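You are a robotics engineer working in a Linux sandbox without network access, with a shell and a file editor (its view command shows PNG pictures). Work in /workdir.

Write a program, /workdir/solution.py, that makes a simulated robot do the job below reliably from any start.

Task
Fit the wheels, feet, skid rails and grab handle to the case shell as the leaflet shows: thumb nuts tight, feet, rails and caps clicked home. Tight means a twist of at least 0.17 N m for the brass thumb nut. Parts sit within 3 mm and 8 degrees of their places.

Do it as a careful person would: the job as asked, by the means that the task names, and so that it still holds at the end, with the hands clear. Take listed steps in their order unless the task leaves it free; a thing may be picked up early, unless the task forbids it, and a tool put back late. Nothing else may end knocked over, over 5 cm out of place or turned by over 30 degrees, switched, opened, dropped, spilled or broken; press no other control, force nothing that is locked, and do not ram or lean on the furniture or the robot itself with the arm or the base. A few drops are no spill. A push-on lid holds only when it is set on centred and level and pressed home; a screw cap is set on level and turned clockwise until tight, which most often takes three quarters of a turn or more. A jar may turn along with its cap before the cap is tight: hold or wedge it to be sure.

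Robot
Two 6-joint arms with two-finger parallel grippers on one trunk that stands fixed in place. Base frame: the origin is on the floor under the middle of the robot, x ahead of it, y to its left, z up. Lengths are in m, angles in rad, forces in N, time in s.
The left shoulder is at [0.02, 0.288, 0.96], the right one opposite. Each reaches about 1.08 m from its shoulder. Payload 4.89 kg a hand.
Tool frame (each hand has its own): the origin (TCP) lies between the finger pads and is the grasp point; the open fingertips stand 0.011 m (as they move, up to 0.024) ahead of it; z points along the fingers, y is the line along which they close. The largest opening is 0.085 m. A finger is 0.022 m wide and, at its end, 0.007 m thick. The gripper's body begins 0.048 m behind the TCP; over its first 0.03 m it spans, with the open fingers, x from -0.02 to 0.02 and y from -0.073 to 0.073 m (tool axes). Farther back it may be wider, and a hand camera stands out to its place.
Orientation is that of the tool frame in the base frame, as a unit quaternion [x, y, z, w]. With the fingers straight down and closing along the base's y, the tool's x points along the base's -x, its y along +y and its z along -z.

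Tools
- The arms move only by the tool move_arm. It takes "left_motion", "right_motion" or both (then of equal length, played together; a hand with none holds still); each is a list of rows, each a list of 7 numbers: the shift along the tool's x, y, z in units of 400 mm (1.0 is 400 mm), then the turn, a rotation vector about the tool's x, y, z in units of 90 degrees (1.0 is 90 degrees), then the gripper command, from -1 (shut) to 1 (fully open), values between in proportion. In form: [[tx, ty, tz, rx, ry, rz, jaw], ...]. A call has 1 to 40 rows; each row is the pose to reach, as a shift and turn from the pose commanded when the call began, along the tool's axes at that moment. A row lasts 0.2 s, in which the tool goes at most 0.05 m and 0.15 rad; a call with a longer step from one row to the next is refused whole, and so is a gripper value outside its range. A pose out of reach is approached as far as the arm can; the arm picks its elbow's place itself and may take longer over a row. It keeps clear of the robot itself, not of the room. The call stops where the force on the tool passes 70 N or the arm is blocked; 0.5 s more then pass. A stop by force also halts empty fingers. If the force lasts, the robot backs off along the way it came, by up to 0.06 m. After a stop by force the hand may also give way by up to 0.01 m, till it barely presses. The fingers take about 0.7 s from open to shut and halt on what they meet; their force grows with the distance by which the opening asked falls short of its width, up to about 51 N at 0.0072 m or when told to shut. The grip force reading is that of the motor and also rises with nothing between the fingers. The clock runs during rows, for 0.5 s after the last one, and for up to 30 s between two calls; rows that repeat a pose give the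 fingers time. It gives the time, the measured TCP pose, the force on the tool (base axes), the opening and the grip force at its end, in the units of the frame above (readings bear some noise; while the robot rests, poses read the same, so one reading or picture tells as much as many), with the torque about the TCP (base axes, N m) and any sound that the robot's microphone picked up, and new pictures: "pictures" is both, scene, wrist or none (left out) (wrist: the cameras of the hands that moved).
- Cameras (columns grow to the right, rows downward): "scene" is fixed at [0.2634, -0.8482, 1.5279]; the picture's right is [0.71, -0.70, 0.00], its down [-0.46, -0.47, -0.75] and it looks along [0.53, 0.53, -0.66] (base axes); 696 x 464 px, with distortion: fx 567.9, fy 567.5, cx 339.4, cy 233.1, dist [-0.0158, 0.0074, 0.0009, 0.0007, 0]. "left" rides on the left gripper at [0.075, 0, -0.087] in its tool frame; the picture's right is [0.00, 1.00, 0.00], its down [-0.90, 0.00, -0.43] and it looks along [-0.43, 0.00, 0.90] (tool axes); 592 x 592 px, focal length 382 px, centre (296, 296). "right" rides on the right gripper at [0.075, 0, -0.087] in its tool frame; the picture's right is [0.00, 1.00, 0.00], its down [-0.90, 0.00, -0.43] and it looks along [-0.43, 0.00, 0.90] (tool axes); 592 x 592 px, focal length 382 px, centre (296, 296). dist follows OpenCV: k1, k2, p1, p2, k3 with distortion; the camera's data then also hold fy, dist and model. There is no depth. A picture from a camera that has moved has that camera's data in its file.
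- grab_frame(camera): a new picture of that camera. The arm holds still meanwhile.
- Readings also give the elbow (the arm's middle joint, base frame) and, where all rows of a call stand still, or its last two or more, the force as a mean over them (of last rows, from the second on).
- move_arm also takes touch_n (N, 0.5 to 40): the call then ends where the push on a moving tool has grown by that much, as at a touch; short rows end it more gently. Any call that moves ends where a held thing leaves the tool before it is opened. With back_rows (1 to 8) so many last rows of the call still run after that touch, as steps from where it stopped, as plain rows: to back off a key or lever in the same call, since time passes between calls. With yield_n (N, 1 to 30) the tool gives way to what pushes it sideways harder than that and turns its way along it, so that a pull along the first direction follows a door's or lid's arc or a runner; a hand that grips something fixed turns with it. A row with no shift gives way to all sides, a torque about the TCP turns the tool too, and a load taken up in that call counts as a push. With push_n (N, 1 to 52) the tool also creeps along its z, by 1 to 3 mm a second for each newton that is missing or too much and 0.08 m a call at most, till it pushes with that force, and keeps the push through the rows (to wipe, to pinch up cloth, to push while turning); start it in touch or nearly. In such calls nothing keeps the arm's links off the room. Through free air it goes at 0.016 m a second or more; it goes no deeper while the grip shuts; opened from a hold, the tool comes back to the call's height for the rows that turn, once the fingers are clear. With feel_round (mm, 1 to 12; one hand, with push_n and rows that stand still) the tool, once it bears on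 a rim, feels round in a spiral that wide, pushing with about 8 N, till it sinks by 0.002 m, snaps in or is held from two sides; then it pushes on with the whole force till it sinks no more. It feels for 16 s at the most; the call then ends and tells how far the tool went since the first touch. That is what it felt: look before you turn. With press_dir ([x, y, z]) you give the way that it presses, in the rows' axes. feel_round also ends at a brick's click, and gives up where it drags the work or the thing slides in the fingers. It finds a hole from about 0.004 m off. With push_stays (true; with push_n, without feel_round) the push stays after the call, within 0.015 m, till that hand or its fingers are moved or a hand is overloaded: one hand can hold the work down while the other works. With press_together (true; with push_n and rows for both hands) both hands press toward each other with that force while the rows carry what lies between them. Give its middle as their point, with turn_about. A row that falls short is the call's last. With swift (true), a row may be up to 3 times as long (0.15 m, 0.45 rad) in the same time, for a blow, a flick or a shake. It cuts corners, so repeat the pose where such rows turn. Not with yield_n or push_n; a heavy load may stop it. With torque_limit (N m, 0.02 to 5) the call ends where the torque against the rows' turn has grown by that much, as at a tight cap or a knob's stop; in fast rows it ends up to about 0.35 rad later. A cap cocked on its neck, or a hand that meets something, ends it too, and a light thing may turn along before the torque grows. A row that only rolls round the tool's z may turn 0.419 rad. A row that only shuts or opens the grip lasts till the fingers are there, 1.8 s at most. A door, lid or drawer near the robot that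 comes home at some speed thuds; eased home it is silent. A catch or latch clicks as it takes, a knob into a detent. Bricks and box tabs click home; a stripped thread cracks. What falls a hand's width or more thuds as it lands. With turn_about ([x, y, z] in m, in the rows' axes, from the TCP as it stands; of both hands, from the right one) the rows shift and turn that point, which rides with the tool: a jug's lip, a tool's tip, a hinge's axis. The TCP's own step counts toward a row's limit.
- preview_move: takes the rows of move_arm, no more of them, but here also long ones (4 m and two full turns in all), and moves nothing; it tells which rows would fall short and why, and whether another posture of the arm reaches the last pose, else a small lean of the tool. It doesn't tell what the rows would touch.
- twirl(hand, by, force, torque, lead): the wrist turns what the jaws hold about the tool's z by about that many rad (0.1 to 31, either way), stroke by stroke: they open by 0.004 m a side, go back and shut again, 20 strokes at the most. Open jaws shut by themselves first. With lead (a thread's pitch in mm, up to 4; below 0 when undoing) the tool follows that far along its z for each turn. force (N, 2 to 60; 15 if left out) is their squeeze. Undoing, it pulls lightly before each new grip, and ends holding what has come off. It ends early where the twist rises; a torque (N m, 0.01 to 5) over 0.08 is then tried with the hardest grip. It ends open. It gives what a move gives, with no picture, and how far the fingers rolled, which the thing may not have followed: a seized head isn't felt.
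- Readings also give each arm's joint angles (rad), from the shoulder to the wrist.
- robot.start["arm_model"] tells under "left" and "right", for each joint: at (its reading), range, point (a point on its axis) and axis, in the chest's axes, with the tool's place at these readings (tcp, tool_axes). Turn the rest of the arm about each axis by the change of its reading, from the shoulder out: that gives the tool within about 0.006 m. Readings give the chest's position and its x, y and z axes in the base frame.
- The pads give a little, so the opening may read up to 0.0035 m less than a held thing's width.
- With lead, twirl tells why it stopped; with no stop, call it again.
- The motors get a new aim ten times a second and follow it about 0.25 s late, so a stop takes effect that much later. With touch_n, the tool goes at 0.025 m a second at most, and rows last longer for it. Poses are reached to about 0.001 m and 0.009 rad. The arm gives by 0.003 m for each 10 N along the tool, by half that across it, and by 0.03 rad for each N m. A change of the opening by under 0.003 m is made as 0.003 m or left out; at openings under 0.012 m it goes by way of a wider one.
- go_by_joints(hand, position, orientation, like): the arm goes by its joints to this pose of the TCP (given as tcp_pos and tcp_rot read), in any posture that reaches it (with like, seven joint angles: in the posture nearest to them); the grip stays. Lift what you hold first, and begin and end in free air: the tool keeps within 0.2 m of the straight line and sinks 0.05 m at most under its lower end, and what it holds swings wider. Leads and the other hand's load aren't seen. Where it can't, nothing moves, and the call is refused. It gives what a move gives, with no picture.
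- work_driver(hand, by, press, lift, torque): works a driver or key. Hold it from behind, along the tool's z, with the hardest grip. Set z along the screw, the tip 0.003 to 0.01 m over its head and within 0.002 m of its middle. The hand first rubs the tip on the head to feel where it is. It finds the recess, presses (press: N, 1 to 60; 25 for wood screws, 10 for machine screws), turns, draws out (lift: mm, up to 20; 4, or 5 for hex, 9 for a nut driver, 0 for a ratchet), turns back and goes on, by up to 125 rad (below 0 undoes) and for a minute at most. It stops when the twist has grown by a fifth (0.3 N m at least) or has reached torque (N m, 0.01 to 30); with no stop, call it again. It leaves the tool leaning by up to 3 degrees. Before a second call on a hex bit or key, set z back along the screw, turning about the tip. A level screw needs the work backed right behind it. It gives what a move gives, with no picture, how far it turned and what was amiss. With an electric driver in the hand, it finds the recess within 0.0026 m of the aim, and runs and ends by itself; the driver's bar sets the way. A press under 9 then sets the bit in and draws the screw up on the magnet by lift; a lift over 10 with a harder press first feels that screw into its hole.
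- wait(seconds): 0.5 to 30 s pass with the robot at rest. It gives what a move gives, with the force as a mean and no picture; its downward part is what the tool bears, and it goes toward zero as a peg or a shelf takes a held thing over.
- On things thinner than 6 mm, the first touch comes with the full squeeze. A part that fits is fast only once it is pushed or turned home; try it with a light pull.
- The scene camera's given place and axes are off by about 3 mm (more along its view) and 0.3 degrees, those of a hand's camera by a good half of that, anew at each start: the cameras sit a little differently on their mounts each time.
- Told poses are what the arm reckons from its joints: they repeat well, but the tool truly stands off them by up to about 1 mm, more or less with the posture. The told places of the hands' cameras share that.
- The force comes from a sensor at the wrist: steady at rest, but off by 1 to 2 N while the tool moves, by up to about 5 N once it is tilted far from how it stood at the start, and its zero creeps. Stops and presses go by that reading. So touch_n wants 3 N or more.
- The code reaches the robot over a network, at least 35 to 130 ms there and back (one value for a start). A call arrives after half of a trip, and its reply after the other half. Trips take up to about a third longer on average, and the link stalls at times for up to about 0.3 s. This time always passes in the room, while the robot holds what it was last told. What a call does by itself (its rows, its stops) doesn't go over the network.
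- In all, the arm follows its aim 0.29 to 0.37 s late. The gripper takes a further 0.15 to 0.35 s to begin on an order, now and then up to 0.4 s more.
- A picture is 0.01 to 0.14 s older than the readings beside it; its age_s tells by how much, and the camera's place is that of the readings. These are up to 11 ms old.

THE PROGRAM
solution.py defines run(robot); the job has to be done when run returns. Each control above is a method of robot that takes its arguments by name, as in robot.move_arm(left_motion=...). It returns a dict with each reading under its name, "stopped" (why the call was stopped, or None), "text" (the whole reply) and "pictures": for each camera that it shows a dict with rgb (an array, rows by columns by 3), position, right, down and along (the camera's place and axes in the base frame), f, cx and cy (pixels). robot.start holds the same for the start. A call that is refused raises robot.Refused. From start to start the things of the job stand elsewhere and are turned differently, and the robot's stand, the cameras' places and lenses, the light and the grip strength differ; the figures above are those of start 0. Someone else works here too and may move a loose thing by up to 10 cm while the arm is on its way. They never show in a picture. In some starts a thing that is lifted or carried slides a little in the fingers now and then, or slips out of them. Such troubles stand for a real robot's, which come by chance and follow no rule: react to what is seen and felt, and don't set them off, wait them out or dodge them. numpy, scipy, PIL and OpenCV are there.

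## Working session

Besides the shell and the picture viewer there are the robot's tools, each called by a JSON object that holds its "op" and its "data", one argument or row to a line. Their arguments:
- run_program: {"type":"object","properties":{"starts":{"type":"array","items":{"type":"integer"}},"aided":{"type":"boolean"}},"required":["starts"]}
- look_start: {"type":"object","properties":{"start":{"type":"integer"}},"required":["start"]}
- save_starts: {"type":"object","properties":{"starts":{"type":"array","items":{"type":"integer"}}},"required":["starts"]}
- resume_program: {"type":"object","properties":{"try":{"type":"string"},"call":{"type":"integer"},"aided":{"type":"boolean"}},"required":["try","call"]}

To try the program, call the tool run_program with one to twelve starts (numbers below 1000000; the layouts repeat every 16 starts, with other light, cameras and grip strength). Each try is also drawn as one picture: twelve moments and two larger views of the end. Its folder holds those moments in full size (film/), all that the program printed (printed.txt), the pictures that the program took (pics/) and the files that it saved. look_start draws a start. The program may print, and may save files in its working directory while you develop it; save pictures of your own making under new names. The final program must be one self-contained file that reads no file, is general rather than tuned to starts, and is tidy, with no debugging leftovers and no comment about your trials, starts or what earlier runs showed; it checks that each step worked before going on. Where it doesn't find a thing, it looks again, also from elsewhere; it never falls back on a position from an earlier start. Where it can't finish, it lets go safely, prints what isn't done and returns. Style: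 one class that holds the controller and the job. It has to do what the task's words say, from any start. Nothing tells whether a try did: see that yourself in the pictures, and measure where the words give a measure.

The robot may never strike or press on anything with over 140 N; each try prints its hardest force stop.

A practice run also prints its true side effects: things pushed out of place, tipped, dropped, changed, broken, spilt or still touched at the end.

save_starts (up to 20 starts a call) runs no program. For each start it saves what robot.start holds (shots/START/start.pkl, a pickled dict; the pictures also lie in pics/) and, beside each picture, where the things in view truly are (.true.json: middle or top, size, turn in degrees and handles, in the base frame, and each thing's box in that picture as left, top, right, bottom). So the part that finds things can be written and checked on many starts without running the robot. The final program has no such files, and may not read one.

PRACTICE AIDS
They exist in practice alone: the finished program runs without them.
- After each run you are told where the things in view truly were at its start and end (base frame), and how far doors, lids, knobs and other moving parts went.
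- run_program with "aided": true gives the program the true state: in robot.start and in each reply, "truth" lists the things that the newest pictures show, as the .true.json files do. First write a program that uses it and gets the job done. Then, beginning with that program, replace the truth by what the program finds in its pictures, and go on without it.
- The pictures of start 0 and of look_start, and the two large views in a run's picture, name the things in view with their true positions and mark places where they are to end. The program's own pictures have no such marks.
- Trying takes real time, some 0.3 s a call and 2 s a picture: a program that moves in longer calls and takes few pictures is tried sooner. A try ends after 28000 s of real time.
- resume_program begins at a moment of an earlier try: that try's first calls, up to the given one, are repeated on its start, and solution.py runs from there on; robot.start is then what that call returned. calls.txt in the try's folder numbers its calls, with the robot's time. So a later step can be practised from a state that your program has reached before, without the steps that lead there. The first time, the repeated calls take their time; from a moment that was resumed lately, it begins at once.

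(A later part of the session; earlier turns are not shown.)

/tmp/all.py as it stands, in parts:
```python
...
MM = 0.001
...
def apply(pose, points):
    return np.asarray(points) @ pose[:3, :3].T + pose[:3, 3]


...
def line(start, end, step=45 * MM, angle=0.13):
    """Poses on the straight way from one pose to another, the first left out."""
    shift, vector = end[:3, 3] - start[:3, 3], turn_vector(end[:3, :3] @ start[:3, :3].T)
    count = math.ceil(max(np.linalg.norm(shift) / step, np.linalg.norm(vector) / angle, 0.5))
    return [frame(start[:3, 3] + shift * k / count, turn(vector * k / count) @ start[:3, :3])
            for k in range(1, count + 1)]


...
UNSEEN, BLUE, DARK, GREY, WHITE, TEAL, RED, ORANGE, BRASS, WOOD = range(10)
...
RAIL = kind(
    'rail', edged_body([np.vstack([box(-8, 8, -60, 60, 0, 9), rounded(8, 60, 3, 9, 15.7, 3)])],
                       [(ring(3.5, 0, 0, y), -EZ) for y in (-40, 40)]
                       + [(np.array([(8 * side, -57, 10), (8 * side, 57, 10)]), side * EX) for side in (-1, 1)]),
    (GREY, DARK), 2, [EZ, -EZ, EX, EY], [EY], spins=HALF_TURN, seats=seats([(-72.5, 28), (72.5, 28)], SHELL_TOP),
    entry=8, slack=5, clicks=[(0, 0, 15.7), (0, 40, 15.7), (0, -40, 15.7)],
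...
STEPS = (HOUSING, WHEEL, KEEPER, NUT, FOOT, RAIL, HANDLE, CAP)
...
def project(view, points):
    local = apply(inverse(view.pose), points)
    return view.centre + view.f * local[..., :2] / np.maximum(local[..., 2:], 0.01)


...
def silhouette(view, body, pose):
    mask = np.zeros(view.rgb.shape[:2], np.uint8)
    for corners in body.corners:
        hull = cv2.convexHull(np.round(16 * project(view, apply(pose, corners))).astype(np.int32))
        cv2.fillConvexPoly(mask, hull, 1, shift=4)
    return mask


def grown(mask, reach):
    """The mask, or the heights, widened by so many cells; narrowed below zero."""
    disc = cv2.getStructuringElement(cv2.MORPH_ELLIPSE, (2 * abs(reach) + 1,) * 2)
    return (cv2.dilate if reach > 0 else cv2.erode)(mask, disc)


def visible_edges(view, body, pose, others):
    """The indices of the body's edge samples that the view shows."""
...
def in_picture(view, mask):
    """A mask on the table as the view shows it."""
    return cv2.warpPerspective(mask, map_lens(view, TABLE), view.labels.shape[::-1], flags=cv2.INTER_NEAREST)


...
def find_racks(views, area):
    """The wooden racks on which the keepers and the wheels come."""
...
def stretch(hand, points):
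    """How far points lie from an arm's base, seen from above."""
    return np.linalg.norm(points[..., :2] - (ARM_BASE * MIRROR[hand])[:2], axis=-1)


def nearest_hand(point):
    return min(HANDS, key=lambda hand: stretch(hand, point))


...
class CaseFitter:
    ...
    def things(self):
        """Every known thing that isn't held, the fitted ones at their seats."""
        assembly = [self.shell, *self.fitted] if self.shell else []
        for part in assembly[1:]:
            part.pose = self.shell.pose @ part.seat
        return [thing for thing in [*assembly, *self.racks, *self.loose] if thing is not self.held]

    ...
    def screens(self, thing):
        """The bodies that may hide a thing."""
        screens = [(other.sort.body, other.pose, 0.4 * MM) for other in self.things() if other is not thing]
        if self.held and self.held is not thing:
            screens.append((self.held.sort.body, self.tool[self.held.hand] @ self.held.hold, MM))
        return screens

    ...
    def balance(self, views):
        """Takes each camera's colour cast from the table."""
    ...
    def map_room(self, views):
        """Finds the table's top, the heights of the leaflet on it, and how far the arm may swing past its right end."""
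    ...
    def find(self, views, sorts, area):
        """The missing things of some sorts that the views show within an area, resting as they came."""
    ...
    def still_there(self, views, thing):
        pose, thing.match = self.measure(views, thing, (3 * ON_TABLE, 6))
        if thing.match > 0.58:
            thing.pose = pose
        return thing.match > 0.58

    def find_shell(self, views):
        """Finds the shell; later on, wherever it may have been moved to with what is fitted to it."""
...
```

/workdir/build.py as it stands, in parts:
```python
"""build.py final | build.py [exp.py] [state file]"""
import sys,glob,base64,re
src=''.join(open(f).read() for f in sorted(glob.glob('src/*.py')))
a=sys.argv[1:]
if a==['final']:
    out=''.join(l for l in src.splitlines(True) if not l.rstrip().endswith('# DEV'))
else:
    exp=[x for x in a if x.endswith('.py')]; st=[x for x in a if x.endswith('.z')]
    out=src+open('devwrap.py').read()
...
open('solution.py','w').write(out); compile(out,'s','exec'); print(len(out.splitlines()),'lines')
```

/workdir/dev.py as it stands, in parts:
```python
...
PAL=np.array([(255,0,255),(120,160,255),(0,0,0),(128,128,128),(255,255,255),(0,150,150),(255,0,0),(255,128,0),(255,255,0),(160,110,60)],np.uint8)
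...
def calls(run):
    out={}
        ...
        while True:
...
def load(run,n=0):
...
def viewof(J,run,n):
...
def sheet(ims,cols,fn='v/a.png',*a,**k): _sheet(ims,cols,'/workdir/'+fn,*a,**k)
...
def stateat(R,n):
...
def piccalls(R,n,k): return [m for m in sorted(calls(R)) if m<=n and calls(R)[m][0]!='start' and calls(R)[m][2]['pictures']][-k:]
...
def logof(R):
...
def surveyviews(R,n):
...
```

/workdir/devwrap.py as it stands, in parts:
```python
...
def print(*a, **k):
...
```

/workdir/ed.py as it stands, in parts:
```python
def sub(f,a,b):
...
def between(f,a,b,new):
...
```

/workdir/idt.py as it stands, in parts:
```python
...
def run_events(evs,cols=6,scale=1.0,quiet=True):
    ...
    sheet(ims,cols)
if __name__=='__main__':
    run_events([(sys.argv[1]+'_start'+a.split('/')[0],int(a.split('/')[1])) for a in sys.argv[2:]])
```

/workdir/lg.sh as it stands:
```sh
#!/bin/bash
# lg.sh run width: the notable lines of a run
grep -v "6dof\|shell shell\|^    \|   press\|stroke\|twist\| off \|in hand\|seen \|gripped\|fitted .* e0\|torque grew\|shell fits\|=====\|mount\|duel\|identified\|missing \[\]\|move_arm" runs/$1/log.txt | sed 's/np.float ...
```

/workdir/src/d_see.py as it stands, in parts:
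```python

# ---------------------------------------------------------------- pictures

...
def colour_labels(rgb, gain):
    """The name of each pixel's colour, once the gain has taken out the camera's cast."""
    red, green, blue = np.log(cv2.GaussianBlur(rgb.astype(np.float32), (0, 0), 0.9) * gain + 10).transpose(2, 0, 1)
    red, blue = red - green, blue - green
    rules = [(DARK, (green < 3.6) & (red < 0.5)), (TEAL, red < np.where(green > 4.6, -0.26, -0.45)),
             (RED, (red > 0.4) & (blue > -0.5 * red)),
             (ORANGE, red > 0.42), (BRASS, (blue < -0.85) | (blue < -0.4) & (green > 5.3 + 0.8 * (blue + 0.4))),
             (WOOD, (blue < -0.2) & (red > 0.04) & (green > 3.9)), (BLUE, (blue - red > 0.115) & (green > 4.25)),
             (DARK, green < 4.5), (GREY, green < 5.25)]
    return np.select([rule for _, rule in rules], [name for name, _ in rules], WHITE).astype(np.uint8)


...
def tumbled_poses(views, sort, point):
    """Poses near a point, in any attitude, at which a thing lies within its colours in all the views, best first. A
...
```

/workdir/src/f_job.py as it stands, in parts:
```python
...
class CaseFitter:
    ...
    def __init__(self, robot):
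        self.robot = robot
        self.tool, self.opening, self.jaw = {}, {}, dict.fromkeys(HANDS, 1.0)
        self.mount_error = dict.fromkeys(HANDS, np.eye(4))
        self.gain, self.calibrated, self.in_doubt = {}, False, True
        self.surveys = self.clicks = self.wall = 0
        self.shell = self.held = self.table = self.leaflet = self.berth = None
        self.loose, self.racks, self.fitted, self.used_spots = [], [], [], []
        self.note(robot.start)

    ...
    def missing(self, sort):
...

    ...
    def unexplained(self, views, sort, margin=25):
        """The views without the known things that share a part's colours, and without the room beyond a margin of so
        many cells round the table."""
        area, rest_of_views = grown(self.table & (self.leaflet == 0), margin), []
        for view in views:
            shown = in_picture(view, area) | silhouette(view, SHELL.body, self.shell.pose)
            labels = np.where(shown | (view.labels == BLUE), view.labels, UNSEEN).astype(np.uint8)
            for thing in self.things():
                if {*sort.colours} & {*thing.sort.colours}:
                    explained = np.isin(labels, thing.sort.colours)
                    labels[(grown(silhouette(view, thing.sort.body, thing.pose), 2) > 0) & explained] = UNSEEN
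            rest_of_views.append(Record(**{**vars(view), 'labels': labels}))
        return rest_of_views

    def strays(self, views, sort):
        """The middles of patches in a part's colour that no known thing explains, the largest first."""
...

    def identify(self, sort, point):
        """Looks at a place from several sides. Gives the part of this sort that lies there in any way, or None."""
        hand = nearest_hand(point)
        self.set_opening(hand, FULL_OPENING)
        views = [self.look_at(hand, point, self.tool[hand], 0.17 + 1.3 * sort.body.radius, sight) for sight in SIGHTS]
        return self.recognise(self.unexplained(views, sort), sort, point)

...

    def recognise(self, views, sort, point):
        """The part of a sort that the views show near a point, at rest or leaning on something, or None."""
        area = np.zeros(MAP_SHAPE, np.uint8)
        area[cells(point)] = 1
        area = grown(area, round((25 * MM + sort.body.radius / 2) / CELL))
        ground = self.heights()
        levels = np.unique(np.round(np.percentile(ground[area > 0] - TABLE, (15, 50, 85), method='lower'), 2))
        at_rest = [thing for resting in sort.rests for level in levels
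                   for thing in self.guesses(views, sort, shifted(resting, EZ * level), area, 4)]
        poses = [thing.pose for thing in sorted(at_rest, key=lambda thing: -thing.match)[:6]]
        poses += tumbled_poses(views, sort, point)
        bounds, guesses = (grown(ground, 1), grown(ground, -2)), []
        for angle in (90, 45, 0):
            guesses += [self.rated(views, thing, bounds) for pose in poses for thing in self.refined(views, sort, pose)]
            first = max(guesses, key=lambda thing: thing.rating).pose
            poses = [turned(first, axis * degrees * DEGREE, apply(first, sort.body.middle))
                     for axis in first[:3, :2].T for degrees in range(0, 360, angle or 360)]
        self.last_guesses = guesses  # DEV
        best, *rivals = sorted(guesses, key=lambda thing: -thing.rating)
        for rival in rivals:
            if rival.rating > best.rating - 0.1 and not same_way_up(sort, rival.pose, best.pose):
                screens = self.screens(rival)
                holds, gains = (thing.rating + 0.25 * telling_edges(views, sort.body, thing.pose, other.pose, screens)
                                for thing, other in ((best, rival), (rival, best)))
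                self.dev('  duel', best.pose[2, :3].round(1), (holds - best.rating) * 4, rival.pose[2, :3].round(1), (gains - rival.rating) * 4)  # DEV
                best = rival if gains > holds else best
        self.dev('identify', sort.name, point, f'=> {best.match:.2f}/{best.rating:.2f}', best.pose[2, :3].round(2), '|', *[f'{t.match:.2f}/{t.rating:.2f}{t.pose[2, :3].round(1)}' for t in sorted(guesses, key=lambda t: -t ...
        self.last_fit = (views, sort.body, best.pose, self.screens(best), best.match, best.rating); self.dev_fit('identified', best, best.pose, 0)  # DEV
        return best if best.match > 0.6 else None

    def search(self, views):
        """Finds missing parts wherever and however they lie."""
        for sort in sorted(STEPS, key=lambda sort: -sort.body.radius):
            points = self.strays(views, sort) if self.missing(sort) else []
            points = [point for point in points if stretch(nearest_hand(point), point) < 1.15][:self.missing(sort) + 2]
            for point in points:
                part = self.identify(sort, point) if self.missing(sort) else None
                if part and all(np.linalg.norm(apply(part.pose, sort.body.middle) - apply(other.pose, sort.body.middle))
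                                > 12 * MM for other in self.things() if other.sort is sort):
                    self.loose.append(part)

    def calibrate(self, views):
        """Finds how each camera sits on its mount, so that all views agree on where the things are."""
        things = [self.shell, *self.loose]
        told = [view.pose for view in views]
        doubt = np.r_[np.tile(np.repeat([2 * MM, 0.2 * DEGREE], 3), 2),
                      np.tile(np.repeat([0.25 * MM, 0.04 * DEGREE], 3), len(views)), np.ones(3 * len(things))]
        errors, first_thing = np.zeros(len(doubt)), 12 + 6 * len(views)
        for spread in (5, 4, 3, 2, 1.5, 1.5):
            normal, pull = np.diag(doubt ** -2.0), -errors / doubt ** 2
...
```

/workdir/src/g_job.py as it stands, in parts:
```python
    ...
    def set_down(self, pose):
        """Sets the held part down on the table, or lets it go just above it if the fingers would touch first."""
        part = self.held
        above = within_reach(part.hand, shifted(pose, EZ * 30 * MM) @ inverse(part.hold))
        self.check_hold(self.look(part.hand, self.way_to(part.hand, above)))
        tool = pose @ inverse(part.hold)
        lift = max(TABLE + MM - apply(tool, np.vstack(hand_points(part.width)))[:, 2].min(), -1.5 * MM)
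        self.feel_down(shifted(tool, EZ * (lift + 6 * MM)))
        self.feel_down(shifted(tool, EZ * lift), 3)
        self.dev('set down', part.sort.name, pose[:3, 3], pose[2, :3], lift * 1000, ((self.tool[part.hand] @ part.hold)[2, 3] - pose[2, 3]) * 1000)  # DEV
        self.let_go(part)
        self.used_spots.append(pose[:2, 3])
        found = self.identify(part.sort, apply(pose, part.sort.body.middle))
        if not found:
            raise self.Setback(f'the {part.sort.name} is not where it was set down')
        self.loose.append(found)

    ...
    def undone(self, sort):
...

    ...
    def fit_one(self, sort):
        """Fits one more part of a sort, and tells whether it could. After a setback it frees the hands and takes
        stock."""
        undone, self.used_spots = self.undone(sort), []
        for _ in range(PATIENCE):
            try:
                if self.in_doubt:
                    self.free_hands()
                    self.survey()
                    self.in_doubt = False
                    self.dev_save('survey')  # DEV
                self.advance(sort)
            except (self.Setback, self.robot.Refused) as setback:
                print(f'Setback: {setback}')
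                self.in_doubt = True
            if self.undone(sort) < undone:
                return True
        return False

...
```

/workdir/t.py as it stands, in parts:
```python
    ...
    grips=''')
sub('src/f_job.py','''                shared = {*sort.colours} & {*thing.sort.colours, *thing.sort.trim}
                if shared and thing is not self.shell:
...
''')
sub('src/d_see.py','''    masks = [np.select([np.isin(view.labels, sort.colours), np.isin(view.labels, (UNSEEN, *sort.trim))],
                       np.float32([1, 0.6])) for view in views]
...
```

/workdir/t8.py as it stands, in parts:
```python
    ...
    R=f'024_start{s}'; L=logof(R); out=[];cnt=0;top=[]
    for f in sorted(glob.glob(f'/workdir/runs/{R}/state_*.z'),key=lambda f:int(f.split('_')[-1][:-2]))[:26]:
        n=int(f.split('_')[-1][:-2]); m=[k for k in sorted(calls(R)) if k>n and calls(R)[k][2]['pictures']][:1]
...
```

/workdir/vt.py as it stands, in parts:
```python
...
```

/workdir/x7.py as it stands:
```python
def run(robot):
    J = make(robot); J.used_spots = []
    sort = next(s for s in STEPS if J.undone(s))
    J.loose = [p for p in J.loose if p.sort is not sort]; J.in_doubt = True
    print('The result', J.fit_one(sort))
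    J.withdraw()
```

```bash
cd /workdir && ./lg.sh 026_start49 190 | head -50; cat > /tmp/a.py <<'E'
from idt import *
R='026_start49'
J=stateat(R,533); J.held=None
V=[viewof(J,R,m) for m in piccalls(R,533,3)]
ims=[]
for v in V: ims.append(v.rgb)
for v in V: ims.append(PAL[v.labels])
sheet(ims,3)
print(J.gain)
E
PYTHONPATH=. python /tmp/a.py
```

```text
[512 1530s] missing [('rail', 1)]
[516 1546s] identify rail [1.03 0.25 0.76] => 0.79/0.70 [-0.99  0.08 -0.1 ] | 0.76/0.68[ 0.9  0.1 -0.4] 0.78/0.63[-0.5  0.1  0.8]
[516 1546s] shift rail left 3.293 from [-0.99  0.08 -0.1 ] to [0. 1. 0.] tilt 45.648
[521 1587s] near rail e0.40 c0.56 [ 0.44  0.63 -0.  ] [ 0.    0.   -0.17] 
[522 1589s] down to grasp None 0.864
[527 1607s] set down rail [0.85 0.42 0.8 ] [0. 1. 0.] -1.5 1.162
[533 1628s] identify rail [0.84 0.42 0.8 ] => 0.26/-0.11 [-0.37 -0.91 -0.19] | 0.27/-0.10[-0.1  0.9  0.4] 0.26/-0.11[-0.4  0.9 -0.1]
Setback: the rail is not where it was set down
[546 1692s] missing [('rail', 1)]
[550 1710s] identify rail [ 0.73 -0.35  0.76] => 0.40/0.21 [-0.93  0.01  0.38] | 0.41/0.17[-0.7  0.  -0.8] 0.41/0.17[-0.7  0.  -0.8]
[555 1743s] identify rail [0.86 0.07 0.83] => 0.45/0.27 [-0.02  1.    0.06] | 0.22/-0.15[ 0.1  1.  -0.1] 0.22/-0.15[ 0.1  1.  -0.1]
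[560 1772s] identify rail [ 0.86 -0.2   0.83] => 0.25/-0.12 [ 0.02  0.98 -0.18] | 0.22/-0.15[-0.2  1.  -0.1] 0.21/-0.16[-0.  1.  0.]
Setback: no rail is to be seen
[572 1835s] missing [('rail', 1)]
[576 1854s] identify rail [ 0.72 -0.35  0.76] => 0.42/0.24 [1.   0.01 0.08] | 0.41/0.26[-0.  0.  1.] 0.40/0.10[-0.  0.  1.]
[579 1879s] identify rail [ 0.73 -0.07  0.79] => 0.38/0.01 [ 0.29 -0.29  0.91] | 0.35/-0.02[-0.9 -0.2 -0.5] 0.28/-0.04[-1. -0.  0.]
[584 1920s] identify rail [0.86 0.07 0.83] => 0.30/-0.07 [-0.05 -0.99  0.12] | 0.29/-0.08[-0.1 -1.  -0.2] 0.22/-0.15[-0.1 -1.  -0.1]
Setback: no rail is to be seen
[598 1984s] missing [('rail', 1)]
[602 2002s] identify rail [ 0.72 -0.35  0.76] => 0.39/0.02 [-0.93 -0.01  0.37] | 0.36/-0.01[ 0.9 -0.  -0.4] 0.36/-0.01[ 0.9  0.  -0.4]
[605 2027s] identify rail [ 0.73 -0.07  0.79] => 0.34/0.08 [-0.48 -0.49 -0.72] | 0.32/0.07[ 0.1 -0.5 -0.9] 0.32/0.07[ 0.1 -0.5 -0.9]
[610 2068s] identify rail [0.86 0.07 0.83] => 0.21/-0.16 [0.05 1.   0.01] | 0.10/-0.20[-0. -0.  1.] 0.17/-0.20[-0.   1.   0.2]
Setback: no rail is to be seen
[625 2138s] missing [('rail', 1)]
[630 2162s] identify rail [ 0.73 -0.07  0.79] => 0.48/0.36 [-1. -0. -0.] | 0.21/0.03[ 0. -0.  1.] 0.31/0.01[0. 0. 1.]
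[634 2194s] identify rail [ 0.86 -0.2   0.83] => 0.19/-0.18 [-0.02 -0.99 -0.12] | 0.21/-0.16[-0.   1.   0.1] 0.21/-0.16[-0.   1.   0.1]
[638 2227s] identify rail [0.85 0.07 0.83] => 0.16/-0.21 [-0.14  0.97  0.18] | 0.17/-0.20[-0.2  1.  -0.1] 0.16/-0.21[-0.1  1.  -0.1]
Setback: no rail is to be seen
[652 2292s] missing [('rail', 1)]
[656 2310s] identify rail [ 0.72 -0.35  0.76] => 0.50/0.33 [ 0.33 -0.05  0.94] | 0.55/0.35[0.5 0.1 0.9] 0.55/0.35[0.5 0.1 0.9]
[659 2335s] identify rail [ 0.73 -0.08  0.81] => 0.37/0.12 [ 0.03 -0.95  0.31] | 0.37/0.12[ 0.3 -0.9 -0. ] 0.36/0.11[ 0.3 -1.  -0. ]
[664 2378s] identify rail [0.86 0.07 0.83] => 0.24/-0.08 [-0.  1. -0.] | 0.10/-0.20[-0. -0.  1.] 0.09/-0.21[0. 0. 1.]
Setback: no rail is to be seen
[678 2445s] missing [('rail', 1)]
[681 2460s] identify rail [0.86 0.07 0.83] => 0.19/-0.18 [-0.19  0.98 -0.  ] | 0.20/-0.17[ 0.   1.  -0.2] 0.19/-0.18[ 0.2  1.  -0.1]
[686 2490s] identify rail [ 0.86 -0.2   0.83] => 0.31/-0.06 [0.28 0.96 0.03] | 0.34/-0.03[-0.2  1.  -0.2] 0.34/-0.03[ 0.2 -1.  -0.2]
[689 2509s] identify rail [ 0.73 -0.08  0.79] => 0.45/0.34 [-0. -0.  1.] | 0.46/0.28[-0.5 -0.   0.9] 0.43/0.26[-0.1 -0.7  0.7]
Setback: no rail is to be seen
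[703 2579s] missing [('rail', 1)]
[708 2603s] identify rail [ 0.73 -0.07  0.79] => 0.20/0.02 [0. 0. 1.] | 0.25/0.00[ 0.9 -0.4  0.2] 0.20/-0.00[-1.  0. -0.]
[712 2636s] identify rail [ 0.86 -0.2   0.83] => 0.18/-0.19 [0.12 0.99 0.08] | 0.16/-0.21[-0.1  1.  -0.1] 0.16/-0.21[-0.1  1.  -0.1]
[716 2668s] identify rail [0.85 0.07 0.83] => 0.42/0.23 [ 0.03  1.   -0.04] | 0.10/-0.20[0. 0. 1.] 0.10/-0.20[-0.  0.  1.]
Setback: no rail is to be seen
[730 2734s] missing [('rail', 1)]
[734 2752s] identify rail [ 0.72 -0.35  0.76] => 0.36/0.06 [-0. -0.  1.] | 0.30/-0.01[1.  0.  0.2] 0.30/-0.02[1.  0.  0.2]
[739 2787s] identify rail [0.85 0.07 0.83] => 0.25/-0.12 [-0.16  0.98  0.11] | 0.21/-0.16[-0.1  1.  -0.1] 0.19/-0.18[-0.   1.  -0.3]
[745 2822s] identify rail [ 0.73 -0.07  0.79] => 0.32/-0.05 [ 0.59 -0.    0.81] | 0.19/0.01[-0.  0.  1.] 0.19/0.01[-0.  0.  1.]
Setback: no rail is to be seen
[756 2885s] missing [('rail', 1)]
[760 2904s] identify rail [ 0.72 -0.35  0.76] => 0.54/0.34 [0.34 0.   0.94] | 0.48/0.27[-0.3  0.  -0.9] 0.48/0.27[-0.3  0.  -0.9]Traceback (most recent call last):
  File "/tmp/a.py", line 1, in <module>
    from idt import *
  File "/workdir/idt.py", line 1, in <module>
    from dev import *
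  File "/workdir/dev.py", line 4, in <module>
    from vt import sheet
  File "/workdir/vt.py", line 1, in <module>
    import cv2,numpy as np,pickle
ModuleNotFoundError: No module named 'cv2'
```

View /workdir/v/a.png

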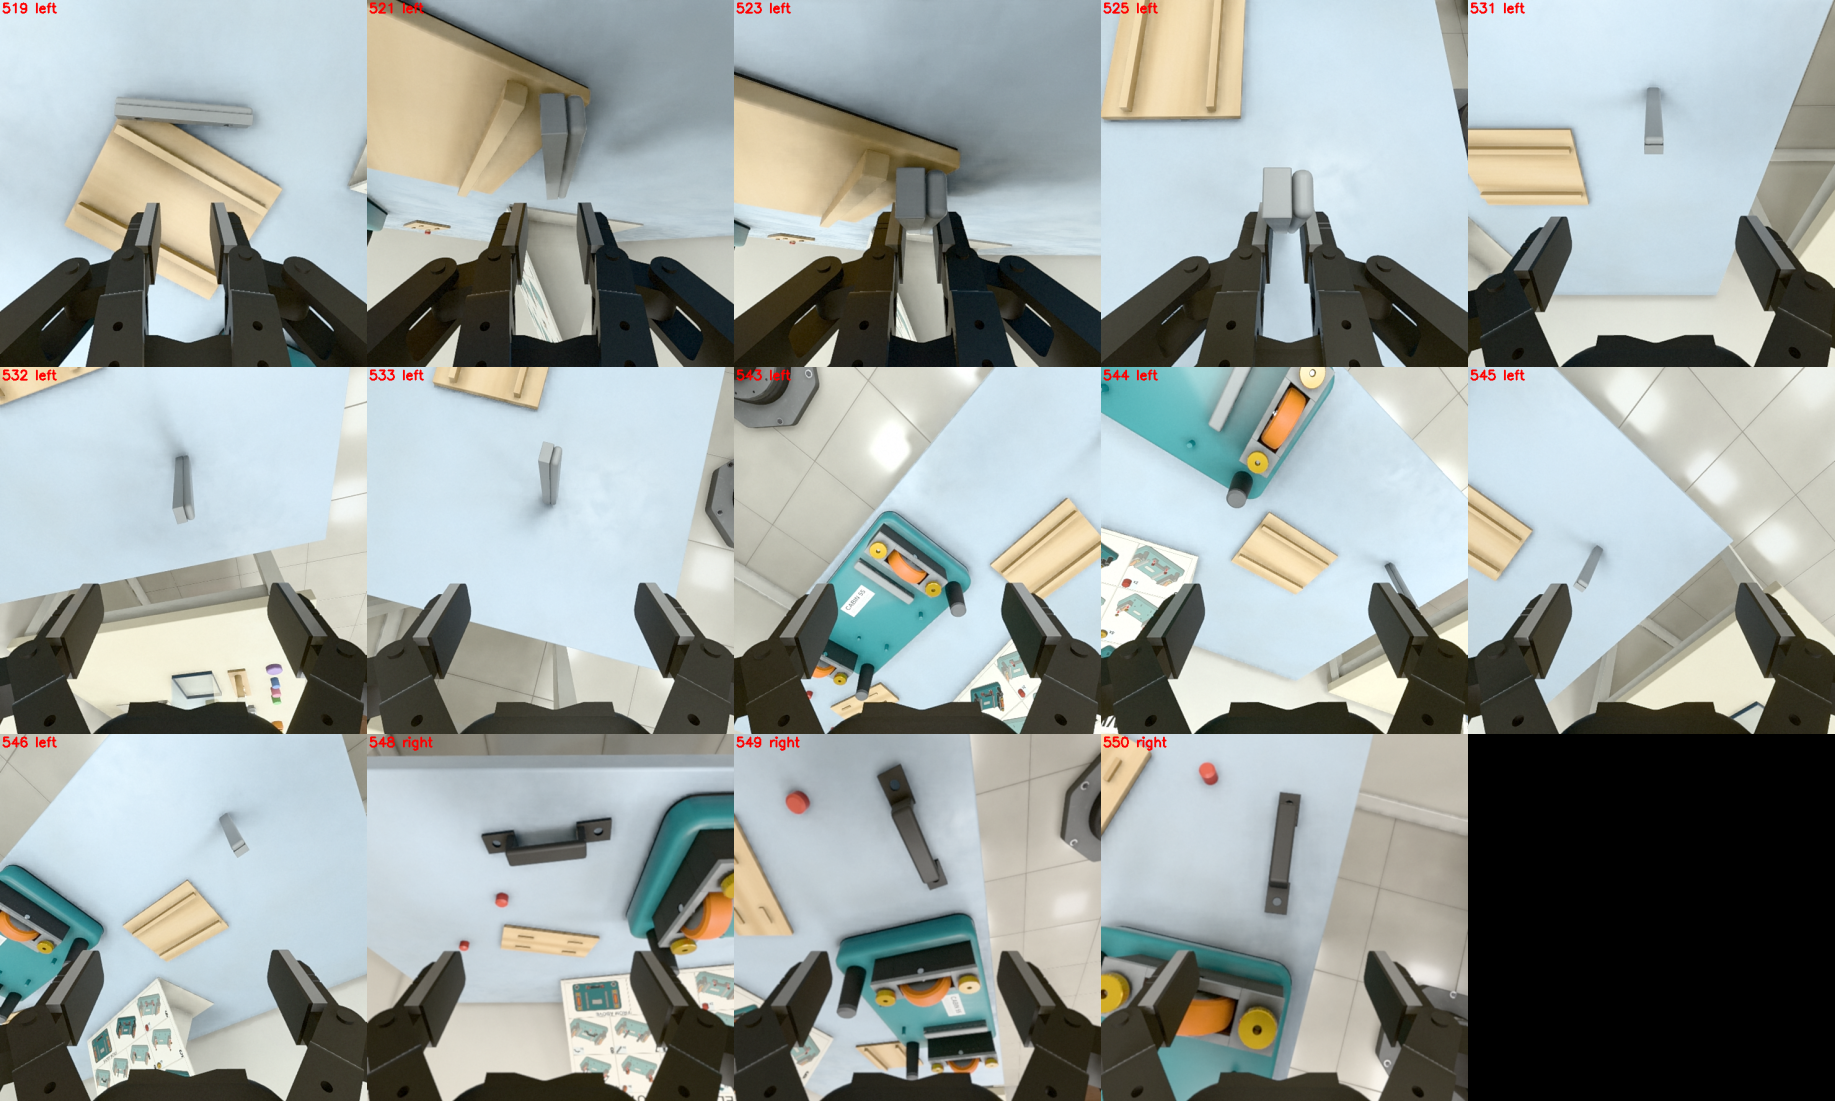

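```bash
cd /workdir && echo $PYTHONPATH; cp /tmp/a.py q.py; python q.py
```

```text
{'left': array([0.87, 0.87, 0.88], dtype=float32), 'right': array([0.88, 0.9 , 0.93], dtype=float32)}
```

View /workdir/v/a.png

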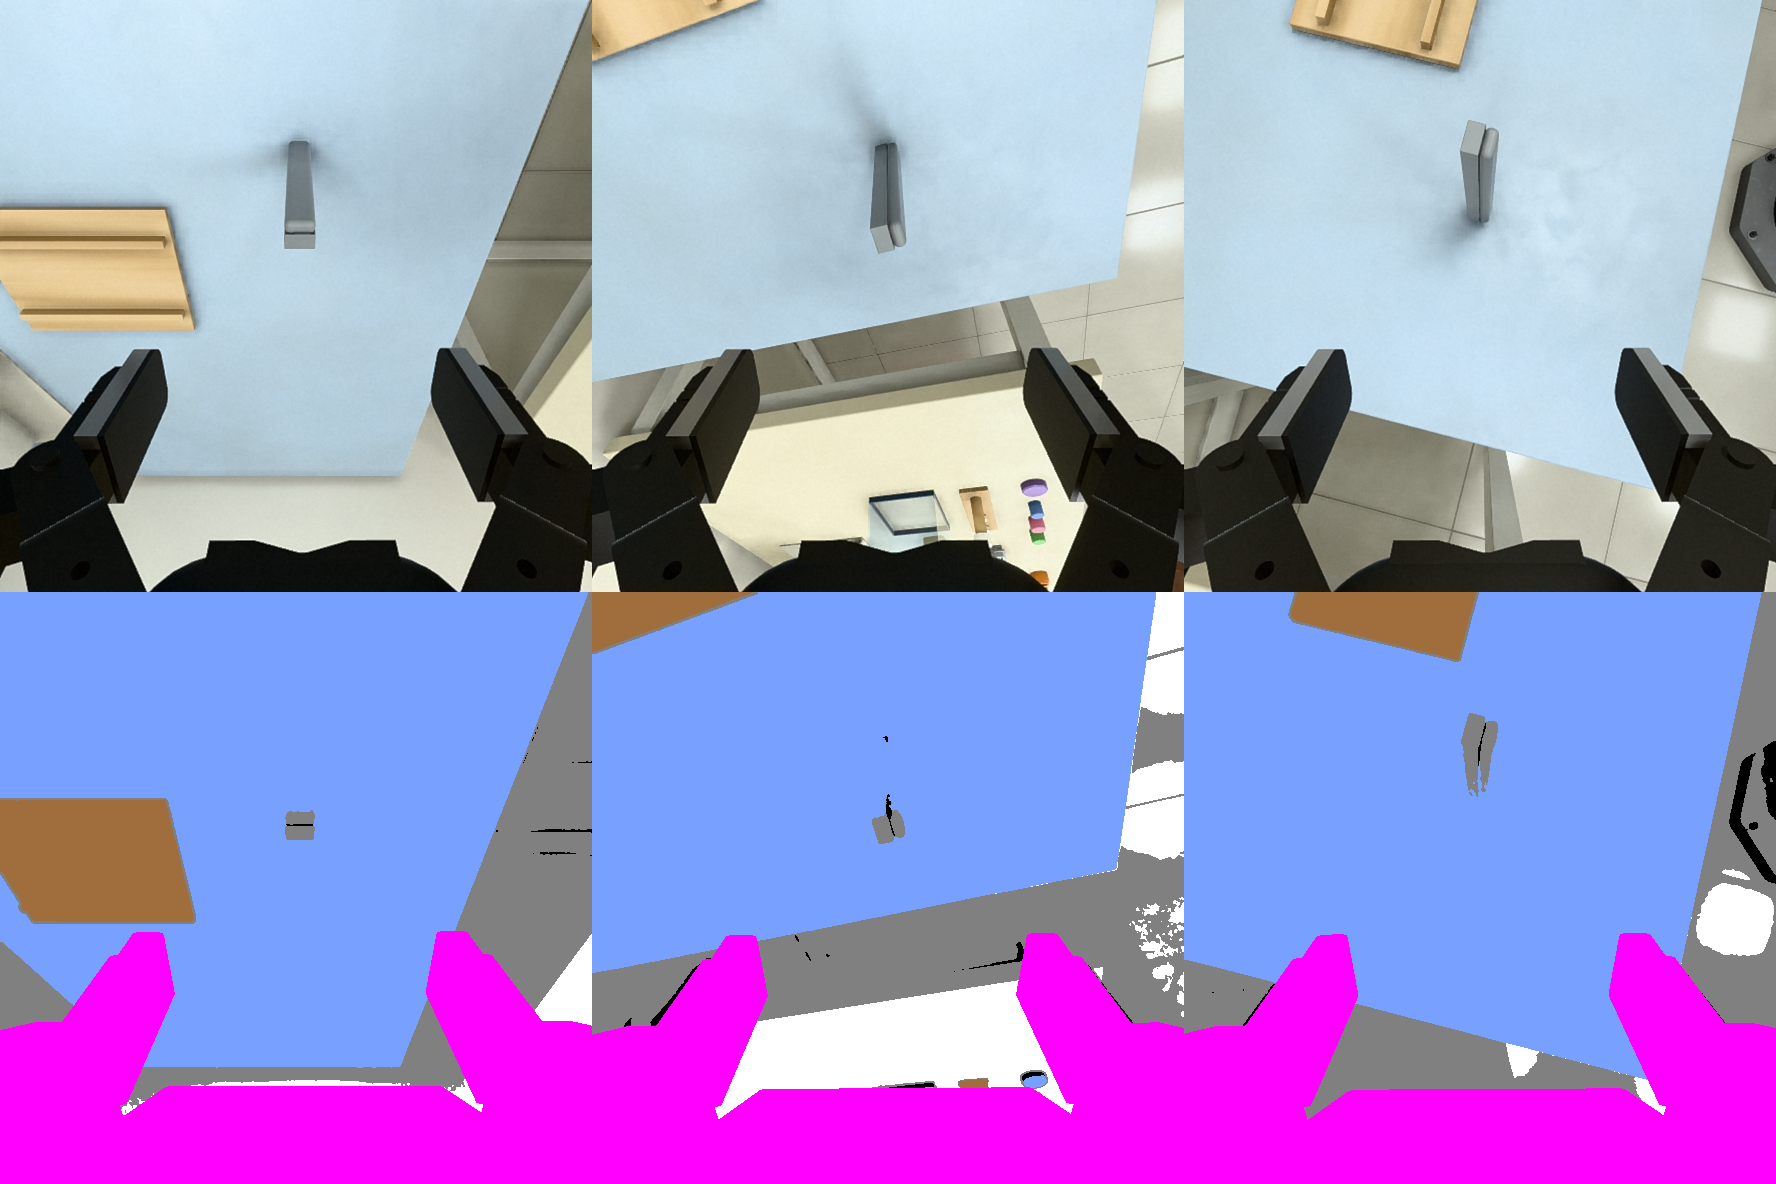

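```bash
cd /workdir && cat > q.py <<'E'
from idt import *
def feats(v,gain):
    r,g,b=np.log(cv2.GaussianBlur(v.rgb.astype(np.float32),(0,0),0.9)*gain+10).transpose(2,0,1)
    return g,b-r
rows={'rail':[], 'table':[], 'stand':[],'near':[]}
for R in [f'024_start{k}' for k in range(48,56)]+['023_start33','023_start36','023_start41']:
    ns=sorted(int(f.split('_')[-1][:-2]) for f in glob.glob(f'/workdir/runs/{R}/state_*.z'))
    J=load(R,ns[0]); 
    pc=[m for m in sorted(calls(R)) if calls(R)[m][0]!='start' and calls(R)[m][2]['pictures']][:10]
    for m in pc:
        v=viewof(J,R,m); g,c=feats(v,J.gain[v.hand])
        blue=(v.labels==BLUE)
        ref=cv2.morphologyEx(np.where(blue,g,0).astype(np.float32),cv2.MORPH_CLOSE,np.ones((51,51),np.uint8))
        al=sum(silhouette(v,t.sort.body,t.pose) for t in J.things())>0
        tb=in_picture(v,grown(J.table&(J.leaflet==0),-8))>0
        tb&=(grown(al.astype(np.uint8),4)==0)&(v.labels!=UNSEEN)
        near=tb&(grown(al.astype(np.uint8),10)>0)
        rows['table'].append(np.c_[(g-ref)[tb],c[tb],g[tb]][::37]); rows['near'].append(np.c_[(g-ref)[near],c[near],g[near]][::7])
        for t in J.loose:
            if t.sort is RAIL:
                s=(grown(silhouette(v,RAIL.body,t.pose),-2)>0)&(v.labels!=UNSEEN)
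                rows['rail'].append(np.c_[(g-ref)[s],c[s],g[s]])
R='026_start49'; J=stateat(R,533); J.held=None
for m,poly in zip(piccalls(R,533,3),[[(290,145),(308,145),(312,218),(288,218)],[(286,148),(303,148),(310,225),(282,225)],[(280,155),(310,155),(304,215),(288,215)]]):
    v=viewof(J,R,m); g,c=feats(v,J.gain[v.hand]); blue=(v.labels==BLUE)
    ref=cv2.morphologyEx(np.where(blue,g,0).astype(np.float32),cv2.MORPH_CLOSE,np.ones((51,51),np.uint8))
    s=cv2.fillConvexPoly(np.zeros((592,592),np.uint8),np.array(poly),1)>0
    rows['stand'].append(np.c_[(g-ref)[s],c[s],g[s]])
ims=[]
for k,L in rows.items():
    X=np.vstack(L); H=np.histogram2d(X[:,0],X[:,1],(100,100),((-1.2,0.1),(-0.1,0.45)))[0][::-1]
    im=cv2.applyColorMap((255*np.log1p(H)/np.log1p(H.max())).astype(np.uint8),cv2.COLORMAP_JET)[:,:,::-1]
    im=cv2.resize(im,None,fx=4,fy=4,interpolation=0).copy()
    for x in (0,.115,.2,.3): cv2.line(im,(int((x+.1)/.55*400),0),(int((x+.1)/.55*400),400),(255,255,255),1)
    for y in (0,-.2,-.4,-.6,-.8): cv2.line(im,(0,int((.1-y)/1.3*400)),(400,int((.1-y)/1.3*400)),(255,255,255),1)
    cv2.putText(im,k,(5,390),0,.8,(255,255,255),2); ims.append(im)
    print(k,len(X),[round(float(np.mean((X[:,0]<-t)&(X[:,1]>.115))),3) for t in (.15,.2,.25,.3,.4)],'notblue',np.mean(X[:,1]<.115).round(3))
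sheet(ims,4)
E
python q.py
```

```text
rail 164070 [0.153, 0.152, 0.152, 0.151, 0.15] notblue 0.845
table 333601 [0.015, 0.009, 0.006, 0.004, 0.003] notblue 0.011
stand 4928 [0.773, 0.773, 0.773, 0.771, 0.729] notblue 0.227
near 186511 [0.122, 0.076, 0.052, 0.038, 0.024] notblue 0.007
```

View /workdir/v/a.png

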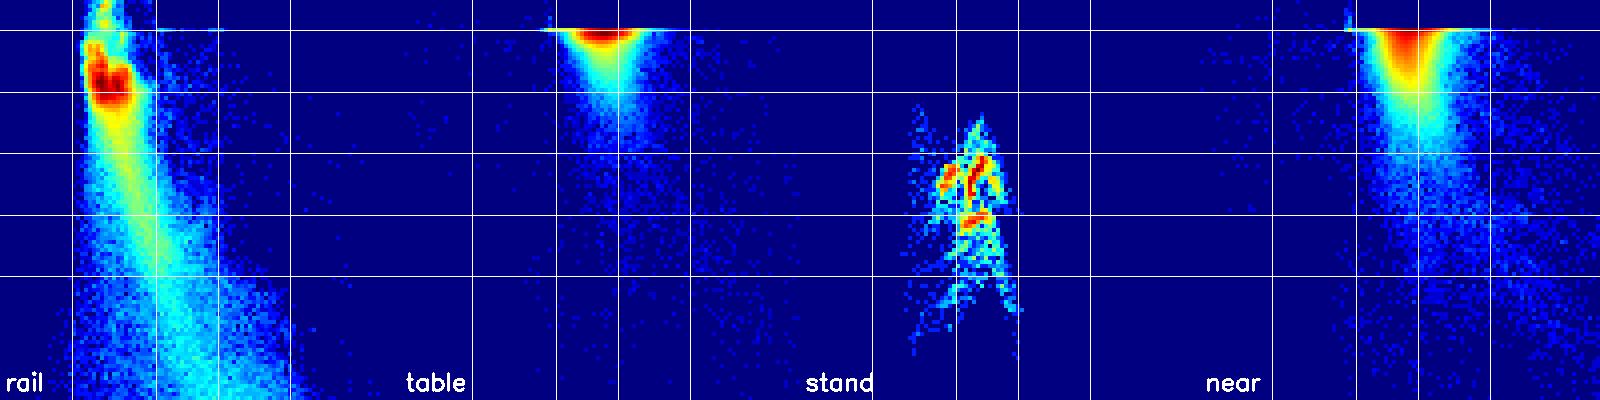

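```bash
cd /workdir && cat > e.py <<'E'
from ed import *
sub('src/d_see.py','''    """The name of each pixel's colour, once the gain has taken out the camera's cast."""
''','''    """The name of each pixel's colour, once the gain has taken out the camera's cast. Grey faces that mirror the
    table are as blue as it is, but darker."""
''')
sub('src/d_see.py','''    red, blue = red - green, blue - green
    rules = [(DARK, (green < 3.6) & (red < 0.5)), (TEAL, red < np.where(green > 4.6, -0.26, -0.45)),
             (RED, (red > 0.4) & (blue > -0.5 * red)),
             (ORANGE, red > 0.42), (BRASS, (blue < -0.85) | (blue < -0.4) & (green > 5.3 + 0.8 * (blue + 0.4))),
             (WOOD, (blue < -0.2) & (red > 0.04) & (green > 3.9)), (BLUE, (blue - red > 0.115) & (green > 4.25)),
''','''    red, blue = red - green, blue - green
    darkness = cv2.morphologyEx(green * (blue - red > 0.115), cv2.MORPH_BLACKHAT, np.ones((51, 51), np.uint8))
    rules = [(DARK, (green < 3.6) & (red < 0.5)), (TEAL, red < np.where(green > 4.6, -0.26, -0.45)),
             (RED, (red > 0.4) & (blue > -0.5 * red)), (ORANGE, red > 0.42),
             (BRASS, (blue < -0.85) | (blue < -0.4) & (green > 5.3 + 0.8 * (blue + 0.4))),
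             (WOOD, (blue < -0.2) & (red > 0.04) & (green > 3.9)),
             (BLUE, (blue - red > 0.115 + 0.35 * np.maximum(darkness - 0.2, 0)) & (green > 4.25)),
''')
sub('src/f_job.py','explained = np.isin(labels, thing.sort.colours)','explained = np.isin(labels, sort.colours + thing.sort.colours)')
sub('src/f_job.py','''    def identify(self, sort, point):
        """Looks at a place from several sides. Gives the part of this sort that lies there in any way, or None."""
''','''    def identify(self, sort, point, expected=()):
        """Looks at a place from several sides. Gives the part of this sort that lies there in any way, or None."""
''')
sub('src/f_job.py','return self.recognise(self.unexplained(views, sort), sort, point)','return self.recognise(self.unexplained(views, sort), sort, point, expected)')
sub('src/f_job.py','''    def recognise(self, views, sort, point):
        """The part of a sort that the views show near a point, at rest or leaning on something, or None."""
''','''    def recognise(self, views, sort, point, expected=()):
        """The part of a sort that the views show near a point: in one of the expected poses, at rest in another way or
        leaning on something. None if there is none."""
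''')
sub('src/f_job.py','poses += tumbled_poses(views, sort, point)','poses += [*expected, *tumbled_poses(views, sort, point)]')
sub('src/g_job.py','found = self.identify(part.sort, apply(pose, part.sort.body.middle))','found = self.identify(part.sort, apply(pose, part.sort.body.middle), [pose])')
between('src/f_job.py','    def search(self, views):','    def calibrate(','''    def search(self, views):
        """Finds missing parts wherever and however they lie. Places that were looked at in vain come last."""
        for sort in sorted(STEPS, key=lambda sort: -sort.body.radius):
            points = self.strays(views, sort) if self.missing(sort) else []
            points = sorted((point for point in points if stretch(nearest_hand(point), point) < 1.15), key=lambda point: sum(
                name == sort.name and np.linalg.norm((point - spot)[:2]) < 20 * MM for name, spot in self.vain_looks))
            for point in points[:self.missing(sort) + 2]:
                part = self.identify(sort, point) if self.missing(sort) else None
                if part and all(np.linalg.norm(apply(part.pose, sort.body.middle) - apply(other.pose, sort.body.middle))
                                > 12 * MM for other in self.things() if other.sort is sort):
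                    self.loose.append(part)
                elif self.missing(sort):
                    self.vain_looks.append((sort.name, point))

''')
sub('src/f_job.py','self.loose, self.racks, self.fitted, self.used_spots = [], [], [], []','self.loose, self.racks, self.fitted, self.used_spots, self.vain_looks = [], [], [], [], []')
sub('src/g_job.py','undone, self.used_spots = self.undone(sort), []','undone, self.used_spots, self.vain_looks = self.undone(sort), [], []')
E
python e.py; cat > q.py <<'E'
from idt import *
R='026_start49'
run_events([(R,533)])
for n in (546,572,598,625):
    J,V=surveyviews(R,n)
    J.loose=[p for p in J.loose if p.sort is not RAIL]
    J.strays(V,RAIL); print(n,[(int(a),p.round(2)) for a,p in J.patches][:7])
E
python q.py
```

```text
49 533 rail [0.84 0.42 0.8 ] => 0.88/0.83 [-0. 1. 0.] | 0.27/0.07[ 1. -0. 0.] 0.25/0.05[ 1. -0. -0.]
546 [(112, array([0.85, 0.42, 0.79])), (55, array([ 0.73, -0.06,  0.81])), (16, array([ 0.99, -0.36,  0.75])), (13, array([1.19, 0.12, 0.76])), (6, array([ 1.13, -0.24,  0.79])), (5, array([ 1.01, -0.29,  0.75])), (5, array([ 0.83, -0.42,  0.76]))]
572 [(78, array([ 0.73, -0.07,  0.79])), (76, array([0.84, 0.42, 0.79])), (17, array([ 0.99, -0.39,  0.75])), (7, array([ 0.97, -0.51,  0.75])), (7, array([ 0.83, -0.42,  0.76])), (4, array([0.76, 0.07, 0.79])), (3, array([ 0.9 , -0.43,  0.75]))]
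598 [(127, array([0.84, 0.42, 0.76])), (81, array([ 0.73, -0.07,  0.79])), (8, array([ 0.98, -0.41,  0.75])), (7, array([ 1.01, -0.29,  0.75])), (6, array([ 0.76, -0.21,  0.79])), (4, array([1.02, 0.3 , 0.75])), (4, array([0.99, 0.25, 0.79]))]
625 [(134, array([0.85, 0.42, 0.79])), (73, array([ 0.73, -0.07,  0.79])), (16, array([ 0.99, -0.36,  0.75])), (14, array([0.76, 0.06, 0.81])), (10, array([ 0.97, -0.51,  0.75])), (9, array([ 0.82, -0.43,  0.75])), (4, array([ 0.96, -0.45,  0.75]))]
```

View /workdir/v/a.png

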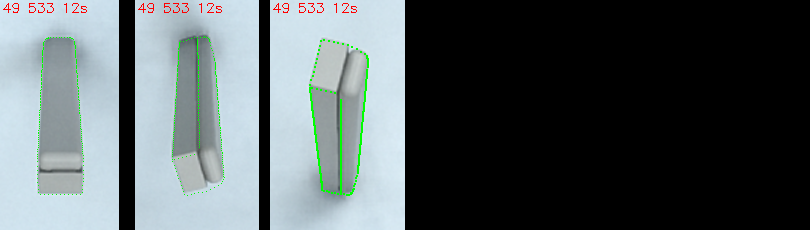

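```bash
cd /workdir && cat > t7.py <<'E'
from idt import *
from multiprocessing import Pool
def one(R):
    J=load(R,0); J.dev=J.dev_fit=lambda *a:None
    pc=[m for m in sorted(calls(R)) if calls(R)[m][0]!='start' and calls(R)[m][2]['pictures']][:10]
    views=[viewof(J,R,m) for m in pc]
    J.balance(views); J.map_room(views); J.racks=find_racks(views,J.table&(J.leaflet==0)); J.find_shell(views)
    J.loose=J.find(views,STEPS,J.table&(J.leaflet==0)); J.calibrate(views)
    J.loose=[p for p in J.loose if J.still_there(views,p)]
    return R+f' racks {len(J.racks)} tab {J.table.sum()} leaf {(J.leaflet>0).sum()} miss '+str([(s.name,J.missing(s)) for s in STEPS if J.missing(s)])+' '+' '.join(f'{s.name[:4]} {min([p.match for p in J.loose if p.sort is s]+[1]):.2f}' for s in STEPS)
if __name__=='__main__':
    runs=sorted(os.path.basename(f) for a in sys.argv[1:] for f in glob.glob(f'/workdir/runs/{a}*'))
    with Pool(2) as p:
        for l in p.imap(one,runs): print(l,flush=True)
E
time python t7.py 023 024; ls runs/026_start49/state* | head -3; python build.py x7.py runs/026_start49/state_546.z
```

```text
023_start33 racks 2 tab 215420 leaf 28311 miss [('thumb nut', 1)] hous 0.88 whee 0.82 keep 0.85 thum 0.87 foot 0.87 rail 0.76 hand 0.82 cap 0.89
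023_start36 racks 2 tab 227608 leaf 32020 miss [] hous 0.88 whee 0.74 keep 0.85 thum 0.81 foot 0.84 rail 0.63 hand 0.82 cap 0.85
023_start37 racks 2 tab 227216 leaf 35134 miss [] hous 0.89 whee 0.83 keep 0.85 thum 0.89 foot 0.88 rail 0.68 hand 0.82 cap 0.92
023_start39 racks 2 tab 227215 leaf 27778 miss [] hous 0.88 whee 0.83 keep 0.87 thum 0.88 foot 0.84 rail 0.77 hand 0.85 cap 0.90
023_start41 racks 2 tab 227582 leaf 30816 miss [] hous 0.87 whee 0.81 keep 0.86 thum 0.91 foot 0.91 rail 0.82 hand 0.80 cap 0.89
023_start42 racks 2 tab 226613 leaf 33223 miss [('rail', 1)] hous 0.81 whee 0.84 keep 0.85 thum 0.91 foot 0.85 rail 0.72 hand 0.85 cap 0.90
023_start45 racks 2 tab 216550 leaf 22807 miss [] hous 0.87 whee 0.85 keep 0.87 thum 0.89 foot 0.89 rail 0.74 hand 0.84 cap 0.90
023_start47 racks 2 tab 230196 leaf 31175 miss [] hous 0.92 whee 0.87 keep 0.86 thum 0.92 foot 0.91 rail 0.76 hand 0.88 cap 0.92
024_start48 racks 2 tab 228754 leaf 28793 miss [('rail', 1)] hous 0.88 whee 0.83 keep 0.87 thum 0.91 foot 0.92 rail 0.79 hand 0.84 cap 0.93
024_start49 racks 2 tab 217735 leaf 29401 miss [] hous 0.87 whee 0.82 keep 0.84 thum 0.86 foot 0.88 rail 0.74 hand 0.83 cap 0.86
024_start50 racks 2 tab 227989 leaf 33043 miss [] hous 0.90 whee 0.85 keep 0.85 thum 0.89 foot 0.88 rail 0.68 hand 0.87 cap 0.91
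024_start51 racks 2 tab 226691 leaf 32959 miss [] hous 0.84 whee 0.82 keep 0.86 thum 0.92 foot 0.84 rail 0.74 hand 0.81 cap 0.91
024_start52 racks 2 tab 226869 leaf 29273 miss [] hous 0.88 whee 0.83 keep 0.84 thum 0.92 foot 0.91 rail 0.75 hand 0.82 cap 0.93
024_start53 racks 2 tab 228966 leaf 34790 miss [] hous 0.87 whee 0.85 keep 0.77 thum 0.89 foot 0.87 rail 0.71 hand 0.80 cap 0.93
024_start54 racks 2 tab 228767 leaf 32150 miss [('foot', 1)] hous 0.87 whee 0.84 keep 0.81 thum 0.90 foot 0.81 rail 0.77 hand 0.79 cap 0.92
024_start55 racks 2 tab 229444 leaf 27158 miss [] hous 0.88 whee 0.83 keep 0.85 thum 0.86 foot 0.85 rail 0.78 hand 0.86 cap 0.91
runs/026_start49/state_516.z
runs/026_start49/state_560.z
runs/026_start49/state_584.z
real	2m6.939s
user	4m8.152s
sys	0m0.618s
Traceback (most recent call last):
  File "/workdir/build.py", line 10, in <module>
    out+='STATE=%r\nFIRST=%d\n'%((base64.b64encode(open(st[0],'rb').read()).decode(),int(re.search(r'_(\d+)\.z',st[0])[1])) if st else ('',0))
                                                   ~~~~^^^^^^^^^^^^
FileNotFoundError: [Errno 2] No such file or directory: 'runs/026_start49/state_546.z'
```

```bash
cd /workdir && cat > q.py <<'E'
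from t7 import *
import dev
for R in ['023_start42','024_start48','023_start36','024_start50']:
    print([l[:110] for l in logof(R) if 'missing' in l][:1], [l.split()[1] for l in logof(R) if l.startswith('    rail')][:2])
ims=[]
for R in ['023_start42','024_start48','023_start36']:
    J=stateat(R,0)
    pc=[m for m in sorted(calls(R)) if calls(R)[m][0]!='start' and calls(R)[m][2]['pictures']][:10]
    views=[viewof(J,R,m) for m in pc]
    for t in J.loose:
        if t.sort is RAIL:
            sh=[len(visible_edges(v,RAIL.body,t.pose,J.screens(t))) for v in views]
            for k in np.argsort(sh)[::-1][:3]:
                v=views[k]; c=project(v,apply(t.pose,RAIL.body.middle)).astype(int); lo=np.clip(c-90,0,592-180)
                w=np.s_[lo[1]:lo[1]+180,lo[0]:lo[0]+180]
                ims+= [v.rgb[w],PAL[v.labels[w]]]
sheet(ims,6,scale=1.3)
E
python q.py
```

```text
['[12 49s] missing []'] ['0.75', '0.61']
['[12 52s] missing []'] ['0.93', '0.89']
["[12 50s] missing [('thumb nut', 1)]"] ['0.84', '0.81']
['[12 50s] missing []'] ['0.83', '0.78']
```

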